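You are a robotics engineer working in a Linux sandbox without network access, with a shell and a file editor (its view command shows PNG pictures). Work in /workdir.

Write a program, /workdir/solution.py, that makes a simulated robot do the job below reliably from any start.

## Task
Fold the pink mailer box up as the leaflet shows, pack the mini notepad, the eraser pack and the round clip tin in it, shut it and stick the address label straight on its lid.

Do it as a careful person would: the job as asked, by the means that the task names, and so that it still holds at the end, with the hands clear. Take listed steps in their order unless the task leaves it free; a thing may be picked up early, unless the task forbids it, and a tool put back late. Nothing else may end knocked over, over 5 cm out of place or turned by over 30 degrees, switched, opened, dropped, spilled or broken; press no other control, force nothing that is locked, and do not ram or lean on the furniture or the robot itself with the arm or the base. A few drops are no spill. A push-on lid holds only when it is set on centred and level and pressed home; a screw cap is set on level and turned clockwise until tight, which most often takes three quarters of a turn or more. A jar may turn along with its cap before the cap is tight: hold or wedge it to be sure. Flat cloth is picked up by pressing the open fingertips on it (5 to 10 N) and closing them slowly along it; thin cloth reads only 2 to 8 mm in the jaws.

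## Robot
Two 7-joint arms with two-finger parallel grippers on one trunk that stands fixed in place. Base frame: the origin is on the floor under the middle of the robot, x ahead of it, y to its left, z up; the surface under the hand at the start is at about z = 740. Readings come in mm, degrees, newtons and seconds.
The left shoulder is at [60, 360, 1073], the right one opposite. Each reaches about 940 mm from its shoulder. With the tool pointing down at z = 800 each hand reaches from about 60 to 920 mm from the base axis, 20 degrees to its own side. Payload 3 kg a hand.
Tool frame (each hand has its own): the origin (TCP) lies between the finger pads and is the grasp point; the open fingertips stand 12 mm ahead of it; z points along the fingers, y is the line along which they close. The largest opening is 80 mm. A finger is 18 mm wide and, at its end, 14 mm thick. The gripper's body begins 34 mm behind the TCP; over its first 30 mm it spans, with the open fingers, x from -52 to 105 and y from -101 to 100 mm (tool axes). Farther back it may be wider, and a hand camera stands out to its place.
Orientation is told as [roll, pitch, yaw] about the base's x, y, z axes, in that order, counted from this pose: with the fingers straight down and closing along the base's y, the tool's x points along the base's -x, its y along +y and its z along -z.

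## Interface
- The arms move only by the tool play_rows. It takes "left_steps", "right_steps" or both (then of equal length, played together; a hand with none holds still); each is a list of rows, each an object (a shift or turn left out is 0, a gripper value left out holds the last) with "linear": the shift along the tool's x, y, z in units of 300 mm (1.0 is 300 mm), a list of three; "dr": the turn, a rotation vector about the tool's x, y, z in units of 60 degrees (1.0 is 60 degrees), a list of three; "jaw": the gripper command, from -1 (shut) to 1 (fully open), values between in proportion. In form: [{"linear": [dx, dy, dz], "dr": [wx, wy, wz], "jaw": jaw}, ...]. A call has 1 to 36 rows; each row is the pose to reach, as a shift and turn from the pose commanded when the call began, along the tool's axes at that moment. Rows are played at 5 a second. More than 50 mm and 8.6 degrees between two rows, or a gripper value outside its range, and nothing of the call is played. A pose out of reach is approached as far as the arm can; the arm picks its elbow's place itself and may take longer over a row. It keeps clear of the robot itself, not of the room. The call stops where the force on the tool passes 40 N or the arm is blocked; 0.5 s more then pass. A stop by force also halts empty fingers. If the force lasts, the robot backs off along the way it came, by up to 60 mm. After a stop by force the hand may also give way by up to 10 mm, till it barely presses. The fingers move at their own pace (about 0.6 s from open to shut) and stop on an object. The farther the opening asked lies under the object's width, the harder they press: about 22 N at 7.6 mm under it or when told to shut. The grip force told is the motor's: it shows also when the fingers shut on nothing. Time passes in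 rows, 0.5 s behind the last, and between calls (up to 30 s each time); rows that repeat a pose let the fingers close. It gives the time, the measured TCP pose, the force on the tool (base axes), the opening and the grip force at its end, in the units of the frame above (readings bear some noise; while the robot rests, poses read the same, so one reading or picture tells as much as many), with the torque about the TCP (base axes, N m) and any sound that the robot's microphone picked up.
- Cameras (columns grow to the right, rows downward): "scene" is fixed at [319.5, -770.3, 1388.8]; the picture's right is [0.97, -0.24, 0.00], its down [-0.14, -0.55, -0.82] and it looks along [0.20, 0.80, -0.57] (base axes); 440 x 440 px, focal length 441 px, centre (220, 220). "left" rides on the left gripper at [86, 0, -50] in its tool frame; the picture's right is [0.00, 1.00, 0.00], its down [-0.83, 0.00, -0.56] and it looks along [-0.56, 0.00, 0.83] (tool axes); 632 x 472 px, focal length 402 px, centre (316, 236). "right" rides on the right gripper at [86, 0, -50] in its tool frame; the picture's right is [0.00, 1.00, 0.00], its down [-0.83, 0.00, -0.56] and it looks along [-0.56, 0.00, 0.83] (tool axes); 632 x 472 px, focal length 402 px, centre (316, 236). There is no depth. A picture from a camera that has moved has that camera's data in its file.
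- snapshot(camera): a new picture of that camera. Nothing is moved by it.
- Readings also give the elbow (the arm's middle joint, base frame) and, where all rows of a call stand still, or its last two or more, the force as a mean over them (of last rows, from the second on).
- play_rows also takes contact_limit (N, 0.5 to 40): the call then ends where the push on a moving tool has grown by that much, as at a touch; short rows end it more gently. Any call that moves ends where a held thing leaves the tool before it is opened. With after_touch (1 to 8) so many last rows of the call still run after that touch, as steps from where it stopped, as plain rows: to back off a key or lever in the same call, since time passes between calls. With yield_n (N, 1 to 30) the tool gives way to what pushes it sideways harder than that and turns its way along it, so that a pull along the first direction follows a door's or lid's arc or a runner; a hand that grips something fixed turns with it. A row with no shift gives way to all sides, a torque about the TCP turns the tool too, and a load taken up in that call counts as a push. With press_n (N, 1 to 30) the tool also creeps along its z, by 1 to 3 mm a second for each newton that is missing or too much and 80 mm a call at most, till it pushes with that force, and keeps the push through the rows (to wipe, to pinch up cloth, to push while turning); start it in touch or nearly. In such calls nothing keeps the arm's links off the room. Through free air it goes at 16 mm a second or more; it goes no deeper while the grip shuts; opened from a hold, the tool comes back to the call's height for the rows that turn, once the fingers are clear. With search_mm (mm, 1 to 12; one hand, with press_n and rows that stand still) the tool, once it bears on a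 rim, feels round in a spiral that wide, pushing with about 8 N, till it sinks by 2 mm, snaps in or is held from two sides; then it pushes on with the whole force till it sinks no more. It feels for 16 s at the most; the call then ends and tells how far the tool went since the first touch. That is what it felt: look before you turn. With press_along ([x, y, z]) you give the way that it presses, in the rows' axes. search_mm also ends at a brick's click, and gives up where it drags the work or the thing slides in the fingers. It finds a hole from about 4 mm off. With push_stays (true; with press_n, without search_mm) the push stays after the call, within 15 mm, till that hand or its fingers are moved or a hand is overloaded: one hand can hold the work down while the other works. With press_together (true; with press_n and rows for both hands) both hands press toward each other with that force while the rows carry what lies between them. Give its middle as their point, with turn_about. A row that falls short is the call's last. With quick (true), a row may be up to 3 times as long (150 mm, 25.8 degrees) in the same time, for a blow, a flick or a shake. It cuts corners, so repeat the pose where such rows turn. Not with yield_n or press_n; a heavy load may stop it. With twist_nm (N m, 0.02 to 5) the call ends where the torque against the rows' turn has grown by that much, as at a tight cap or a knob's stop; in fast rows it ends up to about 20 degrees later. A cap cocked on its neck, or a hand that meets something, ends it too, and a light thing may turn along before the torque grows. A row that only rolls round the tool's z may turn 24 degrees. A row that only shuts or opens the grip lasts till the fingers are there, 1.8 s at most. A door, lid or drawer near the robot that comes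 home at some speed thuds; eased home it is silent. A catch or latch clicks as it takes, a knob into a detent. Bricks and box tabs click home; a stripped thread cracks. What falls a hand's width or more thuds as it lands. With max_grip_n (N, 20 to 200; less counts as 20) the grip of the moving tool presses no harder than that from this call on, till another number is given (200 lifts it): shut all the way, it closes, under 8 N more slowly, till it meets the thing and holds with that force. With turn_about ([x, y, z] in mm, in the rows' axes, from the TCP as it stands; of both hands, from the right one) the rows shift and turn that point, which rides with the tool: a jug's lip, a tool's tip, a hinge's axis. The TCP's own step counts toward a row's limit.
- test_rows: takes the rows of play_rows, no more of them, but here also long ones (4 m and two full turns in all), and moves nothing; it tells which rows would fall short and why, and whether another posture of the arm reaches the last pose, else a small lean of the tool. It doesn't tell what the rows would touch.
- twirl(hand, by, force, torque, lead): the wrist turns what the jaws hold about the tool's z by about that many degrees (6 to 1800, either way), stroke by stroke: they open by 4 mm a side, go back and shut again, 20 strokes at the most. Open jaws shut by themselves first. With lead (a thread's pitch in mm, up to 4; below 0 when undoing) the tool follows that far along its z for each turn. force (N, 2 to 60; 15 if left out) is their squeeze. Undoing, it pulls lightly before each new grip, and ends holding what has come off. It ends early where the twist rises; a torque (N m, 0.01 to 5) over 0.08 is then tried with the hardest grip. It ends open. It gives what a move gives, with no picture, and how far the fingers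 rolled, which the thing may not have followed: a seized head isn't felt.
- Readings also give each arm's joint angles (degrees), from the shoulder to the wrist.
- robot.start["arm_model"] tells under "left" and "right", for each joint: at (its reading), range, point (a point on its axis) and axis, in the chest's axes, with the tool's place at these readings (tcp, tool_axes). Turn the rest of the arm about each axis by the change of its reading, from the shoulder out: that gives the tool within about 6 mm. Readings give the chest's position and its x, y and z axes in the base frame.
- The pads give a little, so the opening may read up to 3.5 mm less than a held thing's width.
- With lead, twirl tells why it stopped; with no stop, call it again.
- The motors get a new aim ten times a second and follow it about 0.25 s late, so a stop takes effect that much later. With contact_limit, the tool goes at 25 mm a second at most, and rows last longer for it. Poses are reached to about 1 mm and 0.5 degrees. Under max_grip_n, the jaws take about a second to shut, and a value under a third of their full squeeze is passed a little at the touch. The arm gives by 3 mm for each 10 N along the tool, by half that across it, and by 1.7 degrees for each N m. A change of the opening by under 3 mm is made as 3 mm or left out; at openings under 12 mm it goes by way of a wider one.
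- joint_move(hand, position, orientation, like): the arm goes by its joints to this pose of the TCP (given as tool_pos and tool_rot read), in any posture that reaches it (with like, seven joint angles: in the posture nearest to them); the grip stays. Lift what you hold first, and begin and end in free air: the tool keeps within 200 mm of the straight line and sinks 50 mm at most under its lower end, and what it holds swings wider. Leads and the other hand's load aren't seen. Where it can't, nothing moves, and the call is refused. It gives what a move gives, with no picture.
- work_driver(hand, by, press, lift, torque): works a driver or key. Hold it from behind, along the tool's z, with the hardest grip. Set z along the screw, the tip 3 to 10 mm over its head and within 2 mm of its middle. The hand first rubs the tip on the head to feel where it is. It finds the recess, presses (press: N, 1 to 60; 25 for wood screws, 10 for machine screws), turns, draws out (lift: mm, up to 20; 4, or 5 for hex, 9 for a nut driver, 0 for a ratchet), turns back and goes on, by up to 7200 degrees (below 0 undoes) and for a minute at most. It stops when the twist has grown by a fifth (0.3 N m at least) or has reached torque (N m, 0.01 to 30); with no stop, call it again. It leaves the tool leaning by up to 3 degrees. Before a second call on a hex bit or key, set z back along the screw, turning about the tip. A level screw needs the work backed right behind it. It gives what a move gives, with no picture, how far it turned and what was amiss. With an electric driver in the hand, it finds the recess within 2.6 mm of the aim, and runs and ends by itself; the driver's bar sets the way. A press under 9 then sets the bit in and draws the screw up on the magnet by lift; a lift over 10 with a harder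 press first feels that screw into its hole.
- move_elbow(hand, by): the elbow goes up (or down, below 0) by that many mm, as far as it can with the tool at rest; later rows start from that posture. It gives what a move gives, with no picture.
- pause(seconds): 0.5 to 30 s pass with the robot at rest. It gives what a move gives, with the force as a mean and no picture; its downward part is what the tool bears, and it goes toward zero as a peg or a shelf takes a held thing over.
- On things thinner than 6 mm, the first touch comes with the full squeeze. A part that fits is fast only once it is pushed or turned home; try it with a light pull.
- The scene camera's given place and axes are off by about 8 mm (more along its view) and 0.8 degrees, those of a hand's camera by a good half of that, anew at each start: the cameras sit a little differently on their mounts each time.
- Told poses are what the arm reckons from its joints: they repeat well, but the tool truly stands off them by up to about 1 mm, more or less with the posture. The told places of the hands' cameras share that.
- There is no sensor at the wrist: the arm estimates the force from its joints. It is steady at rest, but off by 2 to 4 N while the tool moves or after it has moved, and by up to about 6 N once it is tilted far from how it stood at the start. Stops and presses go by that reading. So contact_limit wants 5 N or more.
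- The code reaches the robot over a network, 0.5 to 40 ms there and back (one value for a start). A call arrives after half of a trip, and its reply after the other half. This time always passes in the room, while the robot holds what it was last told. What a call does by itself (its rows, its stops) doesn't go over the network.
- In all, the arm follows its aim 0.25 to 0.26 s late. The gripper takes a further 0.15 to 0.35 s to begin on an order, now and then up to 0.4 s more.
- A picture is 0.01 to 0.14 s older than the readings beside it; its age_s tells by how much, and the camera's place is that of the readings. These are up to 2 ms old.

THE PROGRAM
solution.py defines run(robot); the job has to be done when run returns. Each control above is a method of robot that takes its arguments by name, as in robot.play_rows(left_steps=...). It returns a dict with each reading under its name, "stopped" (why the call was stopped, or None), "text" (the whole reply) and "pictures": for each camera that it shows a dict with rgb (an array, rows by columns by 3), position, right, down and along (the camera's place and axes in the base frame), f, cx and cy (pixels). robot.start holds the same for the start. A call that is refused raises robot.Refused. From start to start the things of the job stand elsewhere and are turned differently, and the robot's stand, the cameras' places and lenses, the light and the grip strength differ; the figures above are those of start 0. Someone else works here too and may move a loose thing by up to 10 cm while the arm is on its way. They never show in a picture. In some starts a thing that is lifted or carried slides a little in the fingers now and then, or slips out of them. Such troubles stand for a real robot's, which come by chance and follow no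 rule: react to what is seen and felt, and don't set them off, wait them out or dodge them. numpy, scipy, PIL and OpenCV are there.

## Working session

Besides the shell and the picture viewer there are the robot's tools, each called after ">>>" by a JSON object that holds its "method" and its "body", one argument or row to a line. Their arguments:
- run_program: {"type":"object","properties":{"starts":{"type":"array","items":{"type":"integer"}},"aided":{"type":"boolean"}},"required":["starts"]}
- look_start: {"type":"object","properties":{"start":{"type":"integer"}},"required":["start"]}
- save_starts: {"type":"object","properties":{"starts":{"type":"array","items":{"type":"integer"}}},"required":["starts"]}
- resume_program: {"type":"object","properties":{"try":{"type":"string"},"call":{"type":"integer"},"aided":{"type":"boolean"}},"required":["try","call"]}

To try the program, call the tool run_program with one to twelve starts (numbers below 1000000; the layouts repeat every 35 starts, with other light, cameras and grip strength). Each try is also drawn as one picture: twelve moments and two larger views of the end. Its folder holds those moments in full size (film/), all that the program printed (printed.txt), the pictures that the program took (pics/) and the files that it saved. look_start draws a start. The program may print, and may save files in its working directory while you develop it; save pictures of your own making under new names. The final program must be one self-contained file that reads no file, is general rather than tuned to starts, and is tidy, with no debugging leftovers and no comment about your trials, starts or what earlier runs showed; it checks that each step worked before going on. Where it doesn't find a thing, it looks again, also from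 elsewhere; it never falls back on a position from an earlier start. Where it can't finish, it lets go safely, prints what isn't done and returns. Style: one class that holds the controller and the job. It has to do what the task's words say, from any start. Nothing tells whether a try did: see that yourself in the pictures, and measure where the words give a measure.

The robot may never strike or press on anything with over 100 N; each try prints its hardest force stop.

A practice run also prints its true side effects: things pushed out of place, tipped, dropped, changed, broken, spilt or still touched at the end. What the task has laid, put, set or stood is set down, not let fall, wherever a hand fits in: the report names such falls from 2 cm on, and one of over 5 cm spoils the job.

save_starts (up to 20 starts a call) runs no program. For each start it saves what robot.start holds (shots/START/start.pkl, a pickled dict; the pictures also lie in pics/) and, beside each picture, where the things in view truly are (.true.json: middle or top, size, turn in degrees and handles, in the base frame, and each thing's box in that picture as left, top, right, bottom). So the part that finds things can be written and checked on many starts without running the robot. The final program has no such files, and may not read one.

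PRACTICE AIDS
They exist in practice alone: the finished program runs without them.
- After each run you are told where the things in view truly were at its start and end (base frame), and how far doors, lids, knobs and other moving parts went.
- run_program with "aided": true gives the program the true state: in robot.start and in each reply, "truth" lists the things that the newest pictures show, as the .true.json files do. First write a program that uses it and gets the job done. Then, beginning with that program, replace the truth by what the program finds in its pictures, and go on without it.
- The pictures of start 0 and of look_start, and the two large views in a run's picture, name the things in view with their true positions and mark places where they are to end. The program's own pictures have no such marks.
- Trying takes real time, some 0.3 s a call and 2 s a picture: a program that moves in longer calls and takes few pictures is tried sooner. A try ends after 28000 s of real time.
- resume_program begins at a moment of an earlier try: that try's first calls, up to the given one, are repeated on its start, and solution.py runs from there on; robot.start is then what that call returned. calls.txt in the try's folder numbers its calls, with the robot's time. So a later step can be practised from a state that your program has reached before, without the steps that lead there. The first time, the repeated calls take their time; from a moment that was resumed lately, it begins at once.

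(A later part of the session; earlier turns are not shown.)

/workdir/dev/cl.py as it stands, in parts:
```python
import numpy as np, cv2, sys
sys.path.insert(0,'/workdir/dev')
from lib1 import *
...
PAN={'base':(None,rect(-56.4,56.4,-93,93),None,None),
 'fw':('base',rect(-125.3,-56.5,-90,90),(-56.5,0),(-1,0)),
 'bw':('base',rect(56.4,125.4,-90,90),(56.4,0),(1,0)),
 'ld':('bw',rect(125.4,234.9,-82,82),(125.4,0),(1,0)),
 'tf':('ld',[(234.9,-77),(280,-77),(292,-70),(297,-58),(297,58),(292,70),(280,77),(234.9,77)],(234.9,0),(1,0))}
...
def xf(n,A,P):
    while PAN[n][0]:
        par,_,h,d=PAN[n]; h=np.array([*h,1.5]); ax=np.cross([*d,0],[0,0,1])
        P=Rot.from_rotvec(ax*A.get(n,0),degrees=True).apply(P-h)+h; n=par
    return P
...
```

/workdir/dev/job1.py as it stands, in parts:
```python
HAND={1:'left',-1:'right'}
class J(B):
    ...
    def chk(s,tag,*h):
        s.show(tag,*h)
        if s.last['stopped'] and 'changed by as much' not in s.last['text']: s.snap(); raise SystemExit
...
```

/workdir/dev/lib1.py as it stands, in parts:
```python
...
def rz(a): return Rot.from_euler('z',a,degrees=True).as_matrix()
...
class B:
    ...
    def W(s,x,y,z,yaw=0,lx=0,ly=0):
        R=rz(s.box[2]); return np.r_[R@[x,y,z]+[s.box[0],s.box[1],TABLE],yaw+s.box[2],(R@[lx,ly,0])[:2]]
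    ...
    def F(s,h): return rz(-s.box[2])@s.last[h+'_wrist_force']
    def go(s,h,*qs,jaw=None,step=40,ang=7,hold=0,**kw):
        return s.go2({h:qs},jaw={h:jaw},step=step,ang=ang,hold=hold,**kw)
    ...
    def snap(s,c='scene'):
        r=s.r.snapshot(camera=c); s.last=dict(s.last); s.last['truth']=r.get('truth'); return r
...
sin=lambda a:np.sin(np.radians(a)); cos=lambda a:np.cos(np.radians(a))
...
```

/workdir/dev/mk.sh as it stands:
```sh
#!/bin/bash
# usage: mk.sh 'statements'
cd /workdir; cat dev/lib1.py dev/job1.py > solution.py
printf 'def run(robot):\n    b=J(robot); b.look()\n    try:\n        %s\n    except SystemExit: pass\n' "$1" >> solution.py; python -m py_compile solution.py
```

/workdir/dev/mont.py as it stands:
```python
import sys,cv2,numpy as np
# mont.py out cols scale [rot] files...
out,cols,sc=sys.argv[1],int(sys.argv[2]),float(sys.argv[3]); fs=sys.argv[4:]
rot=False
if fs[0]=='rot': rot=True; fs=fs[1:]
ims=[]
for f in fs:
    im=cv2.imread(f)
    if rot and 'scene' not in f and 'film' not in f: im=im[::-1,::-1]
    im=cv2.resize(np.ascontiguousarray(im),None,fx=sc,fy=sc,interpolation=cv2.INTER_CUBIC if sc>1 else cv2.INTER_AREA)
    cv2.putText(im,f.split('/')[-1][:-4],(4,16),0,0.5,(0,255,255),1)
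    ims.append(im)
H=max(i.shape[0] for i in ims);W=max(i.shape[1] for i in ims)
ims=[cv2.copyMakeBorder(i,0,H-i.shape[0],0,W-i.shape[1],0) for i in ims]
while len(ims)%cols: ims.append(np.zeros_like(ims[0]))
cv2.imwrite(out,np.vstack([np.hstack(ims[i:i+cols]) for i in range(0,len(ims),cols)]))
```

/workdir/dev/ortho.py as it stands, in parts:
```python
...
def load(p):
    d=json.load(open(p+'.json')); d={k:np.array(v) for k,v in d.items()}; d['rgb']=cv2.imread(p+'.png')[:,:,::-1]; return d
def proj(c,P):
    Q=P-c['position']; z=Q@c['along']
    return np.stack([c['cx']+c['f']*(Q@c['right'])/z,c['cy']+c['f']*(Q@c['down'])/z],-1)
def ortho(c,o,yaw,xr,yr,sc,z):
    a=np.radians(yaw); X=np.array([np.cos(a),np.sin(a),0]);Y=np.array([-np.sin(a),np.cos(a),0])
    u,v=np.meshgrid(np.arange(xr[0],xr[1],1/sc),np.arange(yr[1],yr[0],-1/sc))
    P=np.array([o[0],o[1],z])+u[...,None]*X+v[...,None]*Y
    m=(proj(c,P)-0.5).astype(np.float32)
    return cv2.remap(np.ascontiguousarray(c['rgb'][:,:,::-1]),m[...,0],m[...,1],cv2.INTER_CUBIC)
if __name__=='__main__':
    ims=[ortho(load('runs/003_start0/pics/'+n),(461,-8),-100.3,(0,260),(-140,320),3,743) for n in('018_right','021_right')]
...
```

```bash
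cd /workdir; tail -42 runs/038_start0/calls.txt | cut -c1-150; for r in 035 036 037; do echo $r; grep -E "^[0-9.]+ (55|rest|90|146|167|179|left|205|215|225|j[0-9]+|open|up) " runs/${r}_start0/printed.txt | sed -E 's/ l \[.*e[0-9]+ / /' | cut -c1-200; done
```

```text
147 255.2 s play_rows
148 255.3 s snapshot
149 255.3 s snapshot
150 255.4 s snapshot
151 257.8 s play_rows
152 260.1 s play_rows
153 261.1 s play_rows
154 263.5 s play_rows
155 264.6 s play_rows
156 270.0 s play_rows
157 270.0 s snapshot
158 272.0 s play_rows
159 272.0 s snapshot
160 277.1 s play_rows
161 277.1 s snapshot
162 280.5 s play_rows
163 280.5 s snapshot
164 282.5 s play_rows
165 282.5 s snapshot
166 283.6 s play_rows
167 283.7 s snapshot
168 285.8 s play_rows
169 285.8 s snapshot
170 288.1 s play_rows
171 288.2 s snapshot
172 289.5 s play_rows
173 289.6 s snapshot
174 290.9 s play_rows
175 290.9 s snapshot
176 293.2 s play_rows
177 293.2 s snapshot
178 295.0 s play_rows
179 295.0 s snapshot
180 297.2 s play_rows
181 297.2 s snapshot
182 298.6 s play_rows
183 298.6 s snapshot
184 301.0 s play_rows
185 301.0 s snapshot
186 302.8 s play_rows
187 302.8 s snapshot
188 302.9 s snapshot
035
272.7 90 r [-11.0 -204 79 0 -0 -2.9] F[-1.6 0 -0.5] w60 g0 j66,31,-10 e608 bw=73 fw=77 rfe=77 rwt=30 box[440 -9.0 741],-12,0
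036
269.7 55 r [-9.7 -249 62 0 -0 -0.6] F[-1.3 -1.9 2.5] w59 g0 j69,28,-17 e604 bw=73 fw=77 riw=16 rwt=41 box[440 -9.0 741],-12,0
271.7 rest r [-10.0 -289 12.4 0 -0 -0.4] F[-1.3 2.1 0.4] w60 g0 j88,27,-37 e571 bw=73 fw=77 riw=3 rwt=17 box[440 -9.0 741],-12,0
276.6 90 r [-9.8 -204 76 0 0 -3.5] F[-0 -2.7 -1.0] w60 g0 j65,28,-10 e614 bw=73 fw=77 rfe=77 riw=15 row=14 rwt=64 box[440 -9.0 741],-12,0
037
269.0 55 r [-10.0 -245 61 0 -0 -0] F[-3.2 -0.6 2.5] w49 g0 j69,29,-16 e601 bw=73 fw=77 riw=17 rwt=38 box[440 -9.0 741],-12,0
270.7 rest r [-9.9 -284 12.0 0 -0 -0] F[-1.1 0.7 -1.6] w50 g0 j87,28,-35 e569 bw=73 fw=77 riw=4 rwt=15 box[440 -9.0 741],-12,0
275.7 90 r [-10.8 -200 76 0.3 -0.3 -3.2] F[-0.6 -0.9 -0.9] w50 g0 j65,28,-10 e612 bw=73 fw=77 rfe=77 riw=16 row=12 rwt=65 box[440 -9.0 741],-12,0
279.1 146 r [-11.3 -107 91 0 -0.3 -14.8] F[0.4 -0.3 1.0] w50 g0 j76,29,-13 e615 rbe=79 rfe=81 riw=13 row=65 rwt=70 box[440 -9.0 741],-12,0
281.1 167 r [-11.7 -73 79 0.4 -0 -13.1] F[-2.3 1.9 1.9] w50 g0 j78,32,-9 e592 rbe=88 rfe=88 riw=13 row=85 rwt=70 box[440 -9.0 741],-12,0
282.2 179 r [-11.7 -70 76 0 -0 -9.3] F[-8.3 -1.8 25.9] w50 g0 j72,34,-3 e584 fw=75 rbe=93 rfe=92 riw=17 row=87 rwt=69 box[440 -9.0 741],-12,0
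284.2 left r [-11.5 -70 76 0 0 -9.2] F[-8.1 0 26.3] w50 g0 j72,34,-3 e584 bw=69 fw=75 ld=5 rbe=94 rfe=92 riw=17 row=87 rwt=69 box[440 -9.0 741],-12,0
285.3 215 r [-10.2 -70 76 0 -0 -7.0] F[-0.6 1.0 1.7] w50 g0 j69,35,0 e579 bw=69 fw=75 ld=5 rbe=92 rfe=91 riw=19 row=87 rwt=68 box[441 -8.0 741],-12,0
```

```bash
cd /workdir; cat >> dev/job1.py <<'EOF'
    def latch(s,sg,x=-10):
        h=HAND[sg]; o=HAND[-sg]; W=s.W
        def look(t): s.snap(h); s.chk(t,h)
        C=lambda rho,z,roll,j: np.r_[W(x,sg*rho,z,0,0,sg*roll),j]
        s.go(h,C(73,25,0,46),step=2,hold=2); look('press')
        for j,z in((38,24),(30,24),(22,23),(14,23),(0,23),(0,20)):
            s.go(h,C(min(95.2-j/2,89.8),z,0,j),step=3,hold=3); look('j%d'%j)
        s.go(h,C(89.8,30,0,0),step=3,hold=2); look('unpress')
        s.go(h,C(89.8,30,0,24),hold=4); look('open')
        s.go(h,C(84,30,0,40),hold=4); look('open')
        s.go(h,C(84,34,0,56),hold=4); s.go(h,C(84,130,0,56)); look('up'); s.snap()
EOF
dev/mk.sh "b.latch(-1)"
```

```text
(no output)
```

>>> {"method": "resume_program", "body": {
  "try": "038_start0",
  "call": 175,
  "aided": true
}}

```text
start 0: the program ran to its end; ended at 311 s after 25 calls; force stops 0; side effects: none; picture: runs/039_start0/film.png
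truly, at the start (base frame, mm): pink mailer box middle [461.0, -8.0, 741.0], turned -100.0 degrees; mini notepad middle [459.0, 330.0, 748.0], turned -101.0 degrees; pink mailer box inside top [464.0, -9.0, 743.0], turned -100.0 degrees; eraser pack middle [623.0, 186.0, 748.0], turned -102.0 degrees; round clip tin middle [407.0, 236.0, 748.0], turned 23.0 degrees; address label middle [624.0, -355.0, 815.0], turned -104.0 degrees; pink mailer box right lid wing middle [619.0, -146.0, 741.0], turned to 0.0 degrees (shut 90.0, open 0.0); pink mailer box right back ear middle [528.0, -137.0, 741.0], turned to 0.0 degrees (shut 90.0, open 0.0); pink mailer box lid middle [638.0, -40.0, 741.0], turned to -0.0 degrees (shut 90.0, open 0.0); pink mailer box right outer wall middle [438.0, -134.0, 741.0], turned to -0.0 degrees (shut 90.0, open 0.0); pink mailer box back wall middle [550.0, -24.0, 741.0], turned to -0.0 degrees (shut 90.0, open 0.0); pink mailer box right wall top middle [431.0, -171.0, 741.0], turned to 0.0 degrees (shut 90.0, open 0.0); label feeder middle [666.0, -365.0, 777.0], turned -104.0 degrees; pink mailer box right inner wall middle [424.0, -208.0, 741.0], turned to 0.0 degrees (shut 90.0, open 0.0); pink mailer box tuck flap middle [722.0, -56.0, 741.0], turned to -0.0 degrees (shut 90.0, open 0.0); pink mailer box right front ear middle [352.0, -105.0, 741.0], turned to -0.0 degrees (shut 90.0, open 0.0)
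truly, at the end (base frame, mm): pink mailer box middle [441.0, 0.0, 741.0], turned -102.0 degrees; pink mailer box inside top [445.0, -1.0, 743.0], turned -102.0 degrees; eraser pack middle [623.0, 186.0, 748.0], turned -102.0 degrees; round clip tin middle [396.0, 239.0, 748.0], turned 25.0 degrees; address label middle [624.0, -355.0, 815.0], turned -104.0 degrees; pink mailer box right inner wall middle [417.0, -114.0, 826.0], turned to 67.9 degrees (shut 90.0, open 0.0); pink mailer box right wall top middle [412.0, -136.0, 798.0], turned to 15.1 degrees (shut 90.0, open 0.0); pink mailer box right front ear middle [381.0, -86.0, 780.0], turned to 76.7 degrees (shut 90.0, open 0.0); pink mailer box right lid wing middle [517.0, -127.0, 857.0], turned to 0.1 degrees (shut 90.0, open 0.0); pink mailer box right back ear middle [467.0, -105.0, 781.0], turned to 73.2 degrees (shut 90.0, open 0.0); pink mailer box right outer wall middle [417.0, -113.0, 768.0], turned to 50.7 degrees (shut 90.0, open 0.0); pink mailer box left inner wall middle [483.0, 198.0, 744.0], turned to 1.1 degrees (shut 90.0, open 0.0); pink mailer box left wall top middle [475.0, 162.0, 742.0], turned to 1.0 degrees (shut 90.0, open 0.0); pink mailer box left front ear middle [401.0, 126.0, 773.0], turned to -1.1 degrees (shut 90.0, open 0.0); pink mailer box left lid wing middle [561.0, 84.0, 857.0], turned to 0.0 degrees (shut 90.0, open 0.0); pink mailer box left outer wall middle [468.0, 125.0, 742.0], turned to 0.4 degrees (shut 90.0, open 0.0)
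truly, parts that move: pink mailer box right lid wing turns from 90 (shut) to 0 (open) degrees: 0 at the start, 0 to 0.1 on the way, 0.1 at the end; pink mailer box right back ear turns from 90 (shut) to 0 (open) degrees: 0 at the start, 0 to 89.5 on the way, 73.2 at the end; pink mailer box lid turns from 90 (shut) to 0 (open) degrees: -0 at the start, -0 to -0 on the way, -0 at the end; pink mailer box right outer wall turns from 90 (shut) to 0 (open) degrees: -0 at the start, -0 to 89.9 on the way, 50.7 at the end; pink mailer box back wall turns from 90 (shut) to 0 (open) degrees: -0 at the start, -0 to 72.8 on the way, 68.4 at the end; pink mailer box right wall top turns from 90 (shut) to 0 (open) degrees: 0 at the start, 0 to 30.7 on the way, 15.1 at the end; pink mailer box right inner wall turns from 90 (shut) to 0 (open) degrees: 0 at the start, 0 to 121 on the way, 67.9 at the end; pink mailer box tuck flap turns from 90 (shut) to 0 (open) degrees: -0 at the start, -0 to -0 on the way, -0 at the end
292.7 press r [-9.8 -72 31 0 -0.5 0.5] F[-4.9 3.5 20.0] w47 g4 j68,37,4 e535 bw=69 fw=75 rbe=89 rfe=89 riw=118 row=90 rwt=21 box[440 -9.0 742],-12,0
294.8 j38 r [-9.7 -74 31 0.3 -0.5 0.4] F[-6.8 3.8 22.5] w43 g12 j69,37,4 e536 bw=69 fw=75 rbe=89 rfe=89 riw=116 row=90 rwt=26 box[441 -9.0 741],-12,0
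296.4 j30 r [-9.6 -76 31 0.5 -0.5 0] F[-6.2 8.8 22.6] w42 g20 j69,37,3 e537 bw=68 fw=75 rbe=89 rfe=89 riw=115 row=90 rwt=28 box[440 -10.0 743],-11,1
297.9 j22 r [-8.8 -80 31 0.5 -0.5 0] F[-3.6 9.8 25.7] w42 g20 j70,37,2 e538 bw=68 fw=75 rbe=89 rfe=89 riw=114 row=89 rwt=29 box[440 -14.0 744],-12,2
299.5 j14 r [-8.5 -84 31 0.5 -0.5 0] F[-0.7 9.9 25.8] w42 g19 j70,36,2 e539 bw=68 fw=75 rbe=89 rfe=89 riw=114 row=89 rwt=30 box[440 -17.0 744],-12,2
300.9 j0 r [-8.6 -86 31 0.5 -0.5 0] F[-1.0 10.0 26.0] w42 g19 j70,36,2 e539 bw=68 fw=75 rbe=89 rfe=89 riw=114 row=89 rwt=30 box[439 -19.0 744],-11,2
302.3 j0 r [-8.5 -86 30 0.4 -0.5 0.4] F[-1.9 8.7 33] w41 g19 j70,36,2 e539 bw=68 fw=75 rbe=89 rfe=89 riw=114 row=89 rwt=30 box[439 -20.0 743],-12,1
304.5 unpress r [-9.6 -90 31 0 -0.3 -0.6] F[-0 2.6 5.2] w40 g19 j70,35,1 e545 bw=68 fw=75 rbe=89 rfe=89 riw=115 row=90 rwt=29 box[438 -24.0 741],-12,0
307.0 open r [-9.6 -90 32 0 -0.3 -1.3] F[-2.2 1.2 1.9] w37 g20 j71,35,-0 e547 bw=68 fw=75 rbe=89 rfe=89 riw=114 row=90 rwt=31 box[438 -23.0 742],-12,0
308.5 open r [-9.7 -85 31 -0 -0.3 0.3] F[-1.6 0.3 5.3] w43 g9 j69,36,3 e541 bw=68 fw=75 rbe=89 rfe=89 riw=114 row=89 rwt=27 box[440 -20.0 741],-12,0
311.2 up r [-9.9 -84 128 0.3 -0.3 0] F[0 0 -1.6] w56 g0 j52,43,13 e590 rbe=73 rfe=77 riw=68 row=51 rwt=15 box[441 0 741],-12,0
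```

```bash
cd /workdir; ls runs/039_start0/pics runs/039_start0/film; python dev/mont.py view/a.png 2 1 $(ls runs/039_start0/pics/*right.png | sed -n '2p;7p;8p;11p')
```

```text
runs/039_start0/film:
00_255s.png
01_270s.png
02_270s.png
03_286s.png
04_286s.png
05_291s.png
06_291s.png
07_307s.png
08_307s.png
09_311s.png
10_311s.png
11_311s.png

runs/039_start0/pics:
219_right.json
219_right.png
220_scene.json
220_scene.png
222_right.json
222_right.png
224_right.json
224_right.png
226_right.json
226_right.png
228_right.json
228_right.png
230_right.json
230_right.png
232_right.json
232_right.png
234_right.json
234_right.png
236_right.json
236_right.png
239_right.json
239_right.png
241_right.json
241_right.png
244_right.json
244_right.png
245_scene.json
245_scene.png
```

View /workdir/view/a.png

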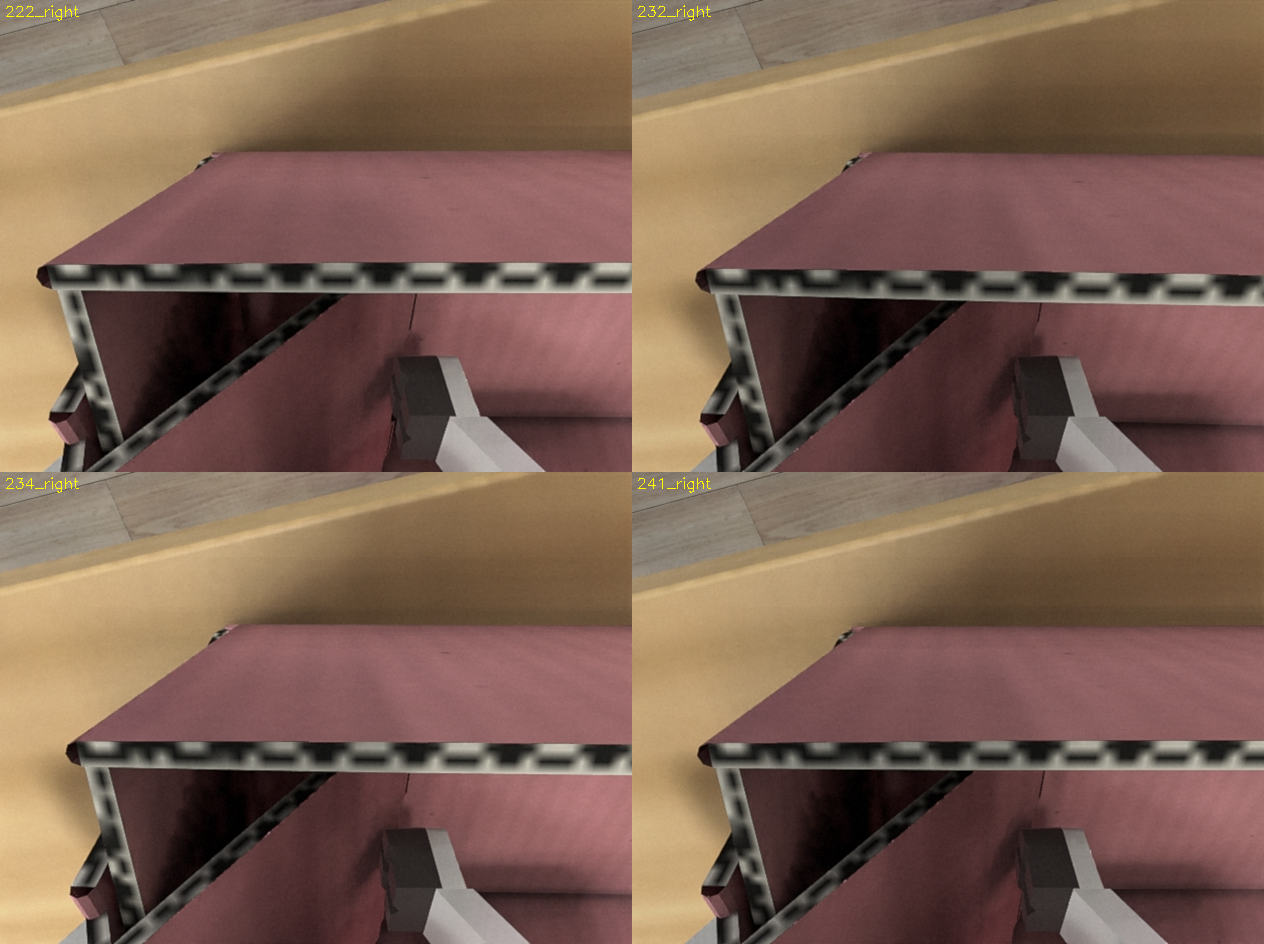

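```bash
cd /workdir; cat dev/ortho.py; cat runs/039_start0/pics/234_right.json | head -c 900; cat > dev/ov.py <<'EOF'
import sys,json; sys.path.insert(0,'/workdir/dev')
from cl import *
from ortho import load,proj
def outline(n,A,z=1.5):
    P=np.array(PAN[n][1],float); return xf(n,A,np.c_[P,np.full(len(P),z)])
def overlay(f,box,A,out,sc=2):
    im=cv2.imread(f); c=json.load(open(f.replace('.png','.json')))
    im=cv2.resize(im,None,fx=sc,fy=sc,interpolation=cv2.INTER_CUBIC)
    pos=np.array(c['position']); M=np.array([c['right'],c['down'],c['along']])
    for n in PAN:
        for z in(0,3):
            P=outline(n,A,z)@rz(box[2]).T+[box[0],box[1],740]
            for a,b in zip(P,np.roll(P,-1,0)):
                X=(np.linspace(a,b,40)-pos)@M.T; X=X[X[:,2]>5]
                if len(X)>1: cv2.polylines(im,[((X[:,:2]/X[:,2:]*c['f']+[c['cx'],c['cy']])*sc).astype('i4')],False,(0,255,0) if n[-2:] in('fe','be') else (255,255,0),1)
    cv2.imwrite(out,im)
if __name__=='__main__':
    overlay(sys.argv[1],eval(sys.argv[2]),eval('dict(%s)'%sys.argv[3]),sys.argv[4])
EOF
python dev/ov.py runs/039_start0/pics/236_right.png "(438,-24,-12)" "bw=68,fw=75,rbe=89,rfe=89,riw=115,row=90,rwt=29" view/a.png
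```

```text
import json,cv2,numpy as np
def load(p):
    d=json.load(open(p+'.json')); d={k:np.array(v) for k,v in d.items()}; d['rgb']=cv2.imread(p+'.png')[:,:,::-1]; return d
def proj(c,P):
    Q=P-c['position']; z=Q@c['along']
    return np.stack([c['cx']+c['f']*(Q@c['right'])/z,c['cy']+c['f']*(Q@c['down'])/z],-1)
def ortho(c,o,yaw,xr,yr,sc,z):
    a=np.radians(yaw); X=np.array([np.cos(a),np.sin(a),0]);Y=np.array([-np.sin(a),np.cos(a),0])
    u,v=np.meshgrid(np.arange(xr[0],xr[1],1/sc),np.arange(yr[1],yr[0],-1/sc))
    P=np.array([o[0],o[1],z])+u[...,None]*X+v[...,None]*Y
    m=(proj(c,P)-0.5).astype(np.float32)
    return cv2.remap(np.ascontiguousarray(c['rgb'][:,:,::-1]),m[...,0],m[...,1],cv2.INTER_CUBIC)
if __name__=='__main__':
    ims=[ortho(load('runs/003_start0/pics/'+n),(461,-8),-100.3,(0,260),(-140,320),3,743) for n in('018_right','021_right')]
    for im in ims:
        for x in range(0,260,20): cv2.putText(im,str(x),(x*3,12),0,.4,(0,255,255)); im[14::6,x*3]=(0,255,255)
        for y in range(-120,320,20): cv2.putText(im,str(y),(0,(320-y)*3),0,.4,(0,255,255)); im[(320-y)*3,::6]=(0,255,255)
    cv2.imwrite('view/a.png',np.hstack(ims))
{"position": [329.8, -72.5, 833.8], "right": [0.2016, 0.9794, -0.0092], "down": [0.8069, -0.1607, 0.5685], "along": [0.5553, -0.122, -0.8227], "f": 401.9, "cx": 316.0, "cy": 236.0, "age_s": 0.045}
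```

View /workdir/view/a.png

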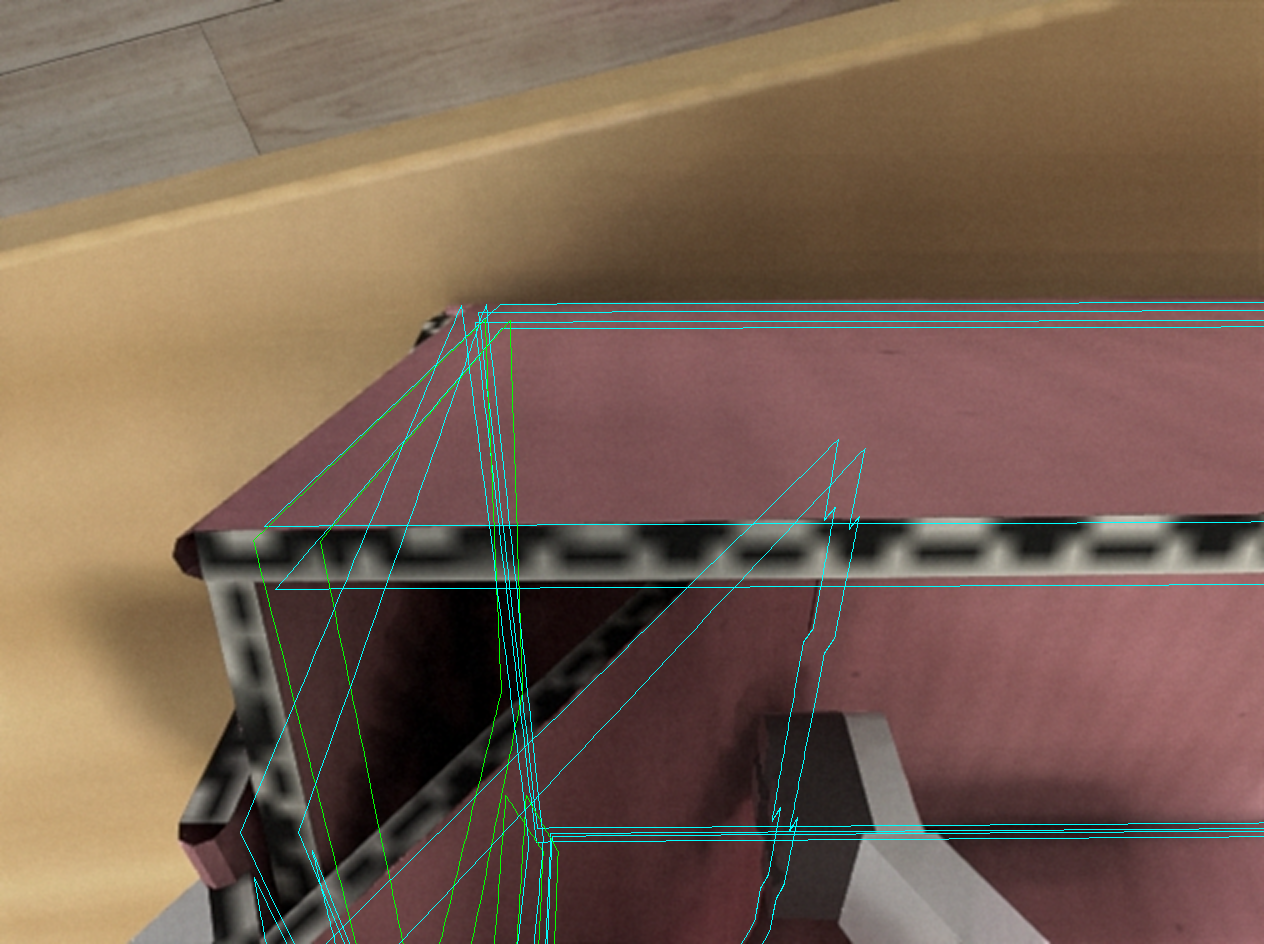

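```bash
cd /workdir; ls runs/003_start0/pics | grep png | head -30; python - <<'EOF'
import sys; sys.path.insert(0,'dev')
from ortho import *
ims=[]
for n in('018_right','021_right'):
    im=ortho(load('runs/003_start0/pics/'+n),(461,-8),-100.3,(70,170),(30,140),6,743)
    for x in range(70,170,10): cv2.putText(im,str(x),((x-70)*6,12),0,.4,(0,255,255)); im[14::6,(x-70)*6]=(0,255,255)
    for y in range(40,140,10): cv2.putText(im,str(y),(0,(140-y)*6),0,.4,(0,255,255)); im[(140-y)*6,::6]=(0,255,255)
    ims.append(im)
cv2.imwrite('view/a.png',np.hstack(ims))
EOF
```

```text
000_left.png
000_right.png
000_scene.png
002_right.png
004_right.png
006_right.png
009_right.png
011_right.png
014_right.png
016_right.png
018_right.png
021_right.png
024_right.png
027_right.png
029_scene.png
```

View /workdir/view/a.png

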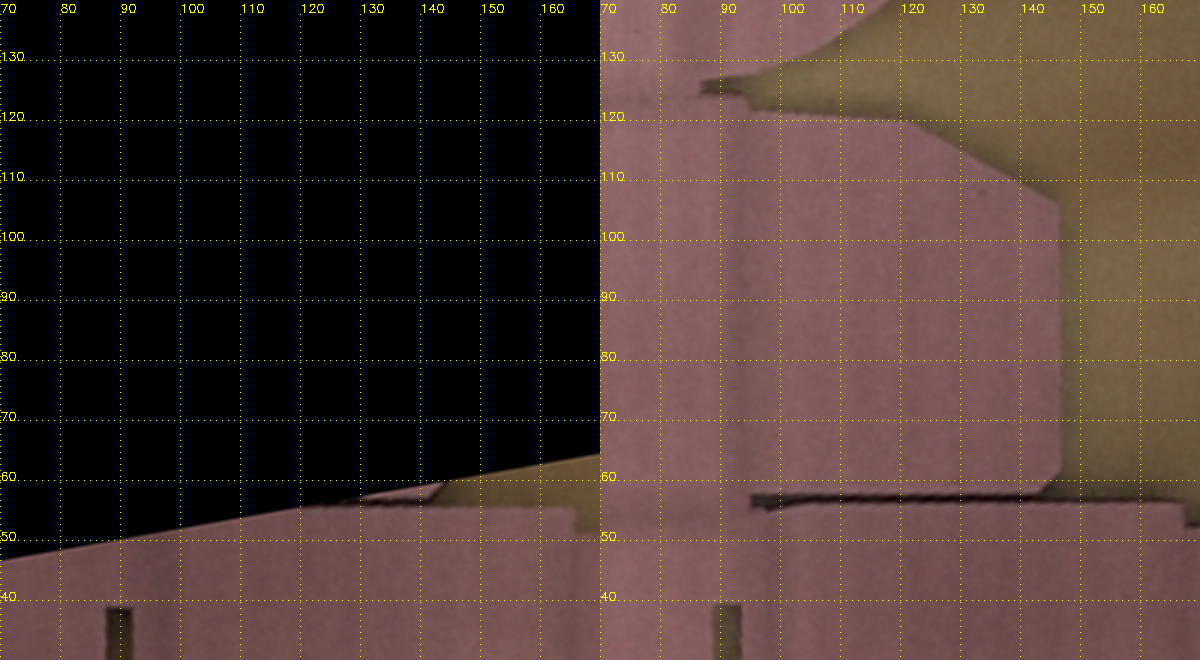

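```bash
cd /workdir; for r in 027 028 029 034; do echo $r; grep -E "^[0-9.]+ (t1[0-9]+|held|free|128|138|f120|b122) " runs/${r}_start0/printed.txt | sed -E 's/ l \[.*e[0-9]+ / /;s/ l \[.*g[0-9]+ / /' | cut -c1-200; done
```

```text
027
53.6 held r [24.9 -35 40 180 25.1 0] F[-0.9 -0.5 0] w0 g17 bw=84 ld=28 box[418 2.0 741],-16,0
56.8 free r [180 -35 67 180 25.1 0] F[-2.6 2.1 -0.7] w0 g17 bw=41 ld=20 box[418 2.0 741],-16,0
028
171.7 t110 r [-8.7 4.3 205 -0.3 0 -0] F[-0 1.6 -1.2] w0 g17 bw=22 fw=72 ld=3 box[438 -8.0 742],-12,0
172.6 t120 r [-23.3 4.2 199 -0.3 0 -0] F[0 1.9 -0.5] w0 g17 bw=22 fw=72 ld=3 box[438 -8.0 742],-12,0
173.3 t130 r [-23.8 4.1 198 -0.3 0 -0] F[0.5 0.9 -0.4] w0 g17 bw=22 fw=72 ld=3 box[438 -8.0 742],-12,0
174.1 t137 r [-23.9 4.1 198 -0.3 0.3 -0] F[0.4 0.8 -0.4] w0 g17 bw=22 fw=72 ld=3 box[438 -8.0 742],-12,0
174.8 t142 r [-23.9 4.1 198 -0.3 0.3 -0] F[0.4 0.8 -0.4] w0 g18 bw=22 fw=72 ld=3 box[438 -8.0 742],-12,0
180.3 held r [-23.9 4.1 198 -0.3 0.3 -0] F[0.4 0.9 -0.5] w0 g17 bw=22 fw=72 ld=3 box[438 -8.0 742],-12,0
181.1 free r [-25.9 3.2 198 0.7 0.3 -0] F[0.4 0.8 -0.5] w0 g17 bw=22 fw=72 ld=3 box[438 -8.0 742],-12,0
183.6 128 r [-90 10.1 213 -0 -10.2 -8.2] F[-1.2 1.6 -2.0] w0 g18 bw=22 fw=72 ld=3 box[438 -8.0 742],-12,0
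184.7 138 r [-90 10.0 213 -0 -10.2 -8.2] F[-1.0 1.6 -2.1] w0 g17 bw=22 fw=72 ld=3 box[438 -8.0 742],-12,0
190.3 held r [-90 10.1 213 -0 -10.2 -8.2] F[-0.8 1.6 -1.9] w0 g18 bw=22 fw=72 ld=3 box[438 -8.0 742],-12,0
191.0 free r [-90 10.0 213 -0 -10.2 -8.2] F[-0.8 1.5 -2.0] w0 g17 bw=22 fw=72 ld=3 box[438 -8.0 742],-12,0
029
172.3 t110 r [-7.1 -40 203 -0 -0.3 -12.1] F[1.4 1.7 -0.8] w0 g17 bw=102 fw=72 ld=12 tf=3 box[438 -9.0 742],-12,0
173.5 t120 r [-41 -40 188 -0 -0.3 -12.1] F[0.3 1.6 -0.8] w0 g17 fw=72 ld=12 tf=3 box[438 -9.0 742],-12,0
174.6 t130 r [-72 -40 166 -0 -0.3 -12.1] F[-1.6 1.3 1.0] w0 g18 fw=72 ld=11 tf=3 box[438 -9.0 742],-12,0
175.5 t137 r [-91 -40 149 -0 -0 -12.1] F[0 0.3 -0] w0 g17 fw=72 ld=11 tf=3 box[438 -9.0 742],-12,0
176.4 t143 r [-106 -40 131 -0 -0 -12.1] F[-0.6 2.5 0.4] w0 g17 fw=72 ld=13 tf=3 box[438 -9.0 742],-12,0
182.0 held r [-106 -40 131 -0 -0 -12.1] F[-0.5 1.9 0] w0 g17 bw=135 fw=72 ld=13 tf=3 box[438 -9.0 742],-12,0
186.1 free r [154 -37 276 0.9 -0 -12.1] F[-1.1 2.0 -0.4] w0 g18 bw=76 fw=72 ld=5 box[438 -9.0 742],-12,0
193.9 128 r [-30 -25.1 51 0 -10.3 -12.2] F[-3.2 3.2 1.6] w0 g18 bw=76 fw=127 ld=5 box[439 -9.0 742],-12,0
195.8 138 r [-22.6 -25.0 45 0 -10.3 -12.1] F[-2.5 3.2 3.2] w0 g17 bw=76 fw=136 ld=5 box[439 -9.0 741],-12,0
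201.3 held r [-22.3 -25.1 44 0 -10.3 -12.1] F[-1.8 3.2 2.5] w0 g17 bw=75 fw=137 lfe=-3 ld=5 rfe=-3 box[439 -9.0 742],-12,0
203.7 free r [-111 -24.6 129 -0 -10.1 -12.1] F[1.1 1.9 -1.0] w0 g18 bw=75 fw=80 ld=5 box[439 -9.0 742],-12,0
034
227.1 f120 r [-13.7 -123 27.6 -0 -4.3 -12.0] F[0 -0.7 1.0] w80 g0 j113,71,-15 e365 bw=75 fw=86 rfe=122 box[440 -9.0 741],-12,0
233.3 held r [-18.9 -115 26.6 -0 -4.4 -12.1] F[-0.6 1.5 0] w80 g0 j113,71,-14 e367 bw=75 fw=83 rfe=133 box[440 -9.0 741],-12,0
235.7 free r [-36 -168 106 0 -12.5 -11.0] F[-0.5 1.9 -0] w80 g0 j106,68,-12 e384 bw=75 fw=77 rfe=77 box[440 -9.0 741],-12,0
246.8 b122 r [29.2 -125 49 3.0 -30 -4.9] F[-0.8 1.8 0] w80 g0 j121,11,-39 e498 rbe=119 rfe=77 box[440 -9.0 741],-12,0
252.7 held r [33 -120 48 3.0 -30 -4.9] F[1.1 1.5 0] w80 g0 j120,11,-38 e497 rbe=127 rfe=77 box[440 -9.0 741],-12,0
255.2 free r [14.8 -214 113 7.0 -28.1 -11.9] F[0.6 1.7 -0.5] w80 g0 j123,24,-55 e554 bw=73 fw=77 box[440 -9.0 741],-12,0
```

```bash
cd /workdir; sed -n '100,118p' runs/029_start0/calls.txt; cat >> dev/job1.py <<'EOF'
    def over(s):
        W=s.W; h='right'; o=(0,-10,-12)
        P=lambda t,r=60: W(-56.5-r*cos(t)-1.5*sin(t)-9,-25,3.5+r*sin(t)-1.5*cos(t),*o)
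        for t in (141,145,149,153,158,163):
            s.go(h,P(t),step=1.5,hold=3); s.snap(); s.chk('t%d'%t,h,'left')
            if np.linalg.norm(s.F(h))>20: break
        s.last=s.r.pause(seconds=2); s.snap(); s.chk('held',h,'left')
        s.go(h,*[P(t) for t in np.linspace(145,65,7)],W(-110,-25,130,*o),step=20); s.look(); s.chk('free',h,'left')
        s.last=s.r.pause(seconds=20); s.look(); s.chk('free',h,'left')
EOF
dev/mk.sh "b.over()"
```

```text
100 171.2 s play_rows
101 172.3 s play_rows
102 173.5 s play_rows
103 174.6 s play_rows
104 175.5 s play_rows
105 176.4 s play_rows
106 182.0 s pause
107 182.0 s snapshot
108 186.1 s play_rows
109 186.1 s snapshot
110 189.5 s play_rows
111 193.9 s play_rows
112 195.8 s play_rows
113 201.3 s pause
114 203.7 s play_rows
115 203.7 s snapshot
```

>>> {"method": "resume_program", "body": {
  "try": "029_start0",
  "call": 112,
  "aided": true
}}

```text
start 0: the program ran to its end; ended at 233 s after 19 calls; force stops 1, the hardest at 40 N; side effects: order box left inner is still touched; picture: runs/040_start0/film.png
truly, at the start (base frame, mm): pink mailer box middle [461.0, -8.0, 741.0], turned -100.0 degrees; mini notepad middle [459.0, 330.0, 748.0], turned -101.0 degrees; pink mailer box inside top [464.0, -9.0, 743.0], turned -100.0 degrees; eraser pack middle [623.0, 186.0, 748.0], turned -102.0 degrees; round clip tin middle [407.0, 236.0, 748.0], turned 23.0 degrees; address label middle [624.0, -355.0, 815.0], turned -104.0 degrees; pink mailer box right lid wing middle [619.0, -146.0, 741.0], turned to 0.0 degrees (shut 90.0, open 0.0); pink mailer box right back ear middle [528.0, -137.0, 741.0], turned to 0.0 degrees (shut 90.0, open 0.0); pink mailer box lid middle [638.0,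 -40.0, 741.0], turned to -0.0 degrees (shut 90.0, open 0.0); pink mailer box right outer wall middle [438.0, -134.0, 741.0], turned to -0.0 degrees (shut 90.0, open 0.0); pink mailer box back wall middle [550.0, -24.0, 741.0], turned to -0.0 degrees (shut 90.0, open 0.0); pink mailer box right wall top middle [431.0, -171.0, 741.0], turned to 0.0 degrees (shut 90.0, open 0.0); label feeder middle [666.0, -365.0, 777.0], turned -104.0 degrees; pink mailer box right inner wall middle [424.0, -208.0, 741.0], turned to 0.0 degrees (shut 90.0, open 0.0); pink mailer box tuck flap middle [722.0, -56.0, 741.0], turned to -0.0 degrees (shut 90.0, open 0.0); pink mailer box right front ear middle [352.0, -105.0, 741.0], turned to -0.0 degrees (shut 90.0, open 0.0)
truly, at the end (base frame, mm): pink mailer box middle [441.0, -9.0, 742.0], turned -102.0 degrees; pink mailer box inside top [445.0, -10.0, 743.0], turned -102.0 degrees; eraser pack middle [623.0, 186.0, 748.0], turned -102.0 degrees; round clip tin middle [396.0, 239.0, 748.0], turned 25.0 degrees; address label middle [624.0, -355.0, 815.0], turned -104.0 degrees; pink mailer box left inner wall middle [482.0, 190.0, 741.0], turned to 0.7 degrees (shut 90.0, open 0.0); pink mailer box left wall top middle [475.0, 154.0, 741.0], turned to -0.3 degrees (shut 90.0, open 0.0); pink mailer box left outer wall middle [467.0, 117.0, 742.0], turned to -0.5 degrees (shut 90.0, open 0.0); pink mailer box left front ear middle [400.0, 115.0, 775.0], turned to -20.5 degrees (shut 90.0, open 0.0); pink mailer box left back ear middle [529.0, 91.0, 774.0], turned to -0.8 degrees (shut 90.0, open 0.0); pink mailer box front wall middle [386.0, 3.0, 776.0], turned to 90.2 degrees (shut 90.0, open 0.0); pink mailer box right front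 ear middle [355.0, -107.0, 775.0], turned to -19.2 degrees (shut 90.0, open 0.0); pink mailer box left lid wing middle [546.0, 79.0, 862.0], turned to 0.1 degrees (shut 90.0, open 0.0); pink mailer box lid middle [524.0, -26.0, 862.0], turned to 4.9 degrees (shut 90.0, open 0.0); pink mailer box right outer wall middle [415.0, -134.0, 742.0], turned to 0.3 degrees (shut 90.0, open 0.0); pink mailer box back wall middle [505.0, -22.0, 775.0], turned to 74.6 degrees (shut 90.0, open 0.0)
truly, parts that move: pink mailer box right lid wing turns from 90 (shut) to 0 (open) degrees: 0 at the start, 0 to 0.1 on the way, 0.1 at the end; pink mailer box right back ear turns from 90 (shut) to 0 (open) degrees: 0 at the start, -0.8 to 0.1 on the way, -0.8 at the end; pink mailer box lid turns from 90 (shut) to 0 (open) degrees: -0 at the start, -0 to 12.8 on the way, 4.9 at the end; pink mailer box right outer wall turns from 90 (shut) to 0 (open) degrees: -0 at the start, -0 to 0.4 on the way, 0.3 at the end; pink mailer box back wall turns from 90 (shut) to 0 (open) degrees: -0 at the start, -0 to 134.9 on the way, 74.6 at the end; pink mailer box right wall top turns from 90 (shut) to 0 (open) degrees: 0 at the start, 0 to 0 on the way, -0 at the end; pink mailer box right inner wall turns from 90 (shut) to 0 (open) degrees: 0 at the start, 0 to 0 on the way, 0 at the end; pink mailer box tuck flap turns from 90 (shut) to 0 (open) degrees: -0 at the start, -0 to 3.3 on the way, 1.4 at the end
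197.6 t141 r [-20.3 -25.3 42 0 -9.8 -12.0] F[-5.5 1.3 2.4] w0 g17 j88,18,-9 e558 l [-5.3 196 5.5 271 -0.5 18.0] F[-5.4 -2.4 26.0] w66 g1 j44,14,-124 e581 bw=75 fw=139 ld=5 rfe=-6 box[440 -9.0 741],-12,0
199.3 t145 r [-17.9 -25.3 40 0 -9.8 -12.0] F[-5.1 0.3 6.0] w0 g17 j88,18,-10 e555 l [-5.2 196 5.5 271 -0.5 18.0] F[-5.0 -2.4 25.8] w66 g1 j44,14,-124 e581 bw=75 fw=142 ld=5 rfe=-10 box[440 -9.0 741],-12,0
201.1 t149 r [-15.6 -25.2 37 -0 -9.8 -12.0] F[-5.4 1.5 8.6] w0 g17 j89,18,-10 e553 l [-5.2 196 5.5 271 -0.5 18.0] F[-4.9 -2.3 25.8] w66 g1 j44,14,-124 e581 bw=75 fw=144 ld=5 rfe=-17 box[440 -9.0 741],-12,0
202.9 t153 r [-14.1 -25.1 35 -0 -9.9 -11.9] F[-7.2 2.2 10.2] w0 g17 j90,19,-11 e550 l [-5.2 196 5.5 271 -0.5 18.0] F[-4.8 -2.5 25.6] w66 g0 j44,14,-124 e581 bw=75 fw=147 ld=5 rfe=-23 box[441 -9.0 741],-12,0
204.8 t158 r [-12.3 -25.0 32 0 -9.9 -12.0] F[-8.8 1.1 15.1] w0 g17 j91,19,-12 e547 l [-5.1 196 5.5 271 -0.5 18.0] F[-4.4 -2.4 25.5] w66 g1 j44,14,-124 e581 bw=75 fw=150 ld=5 rfe=-33 box[441 -9.0 741],-12,0
206.8 t163 r [-10.9 -25.2 29.3 -0 -10.0 -11.4] F[-12.4 2.9 22.4] w0 g17 j90,19,-11 e544 l [-5.0 196 5.5 271 -0.5 18.0] F[-3.6 -2.3 25.1] w66 g1 j44,14,-124 e581 bw=75 fw=152 ld=5 rfe=-40 box[441 -9.0 741],-12,0
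209.4 held r [-10.9 -25.2 29.2 0 -9.9 -11.3] F[-12.1 3.1 22.4] w0 g17 j90,19,-11 e544 l [-5.0 196 5.5 271 -0.5 18.0] F[-3.6 -2.3 25.0] w66 g0 j44,14,-124 e581 bw=75 fw=152 ld=5 rfe=-41 box[441 -9.0 741],-12,0
212.1 free r [-112 -25.7 129 -0 -9.7 -12.0] F[-0 2.0 -0.6] w0 g18 j53,13,28 e629 l [-7.0 196 5.5 271 -0.5 18.0] F[-4.9 -1.5 25.1] w66 g0 j44,14,-124 e581 bw=75 fw=90 lfe=-21 ld=5 rfe=-19 box[441 -9.0 742],-12,0
232.7 free r [-111 -25.6 129 -0 -9.8 -12.0] F[-0 1.8 -0] w0 g18 j53,13,28 e629 l [-7.0 196 5.5 271 -0.5 18.0] F[-4.7 -1.9 25.9] w66 g0 j44,14,-124 e581 bw=75 fw=90 lfe=-20 ld=5 rfe=-19 box[441 -9.0 742],-12,0
```

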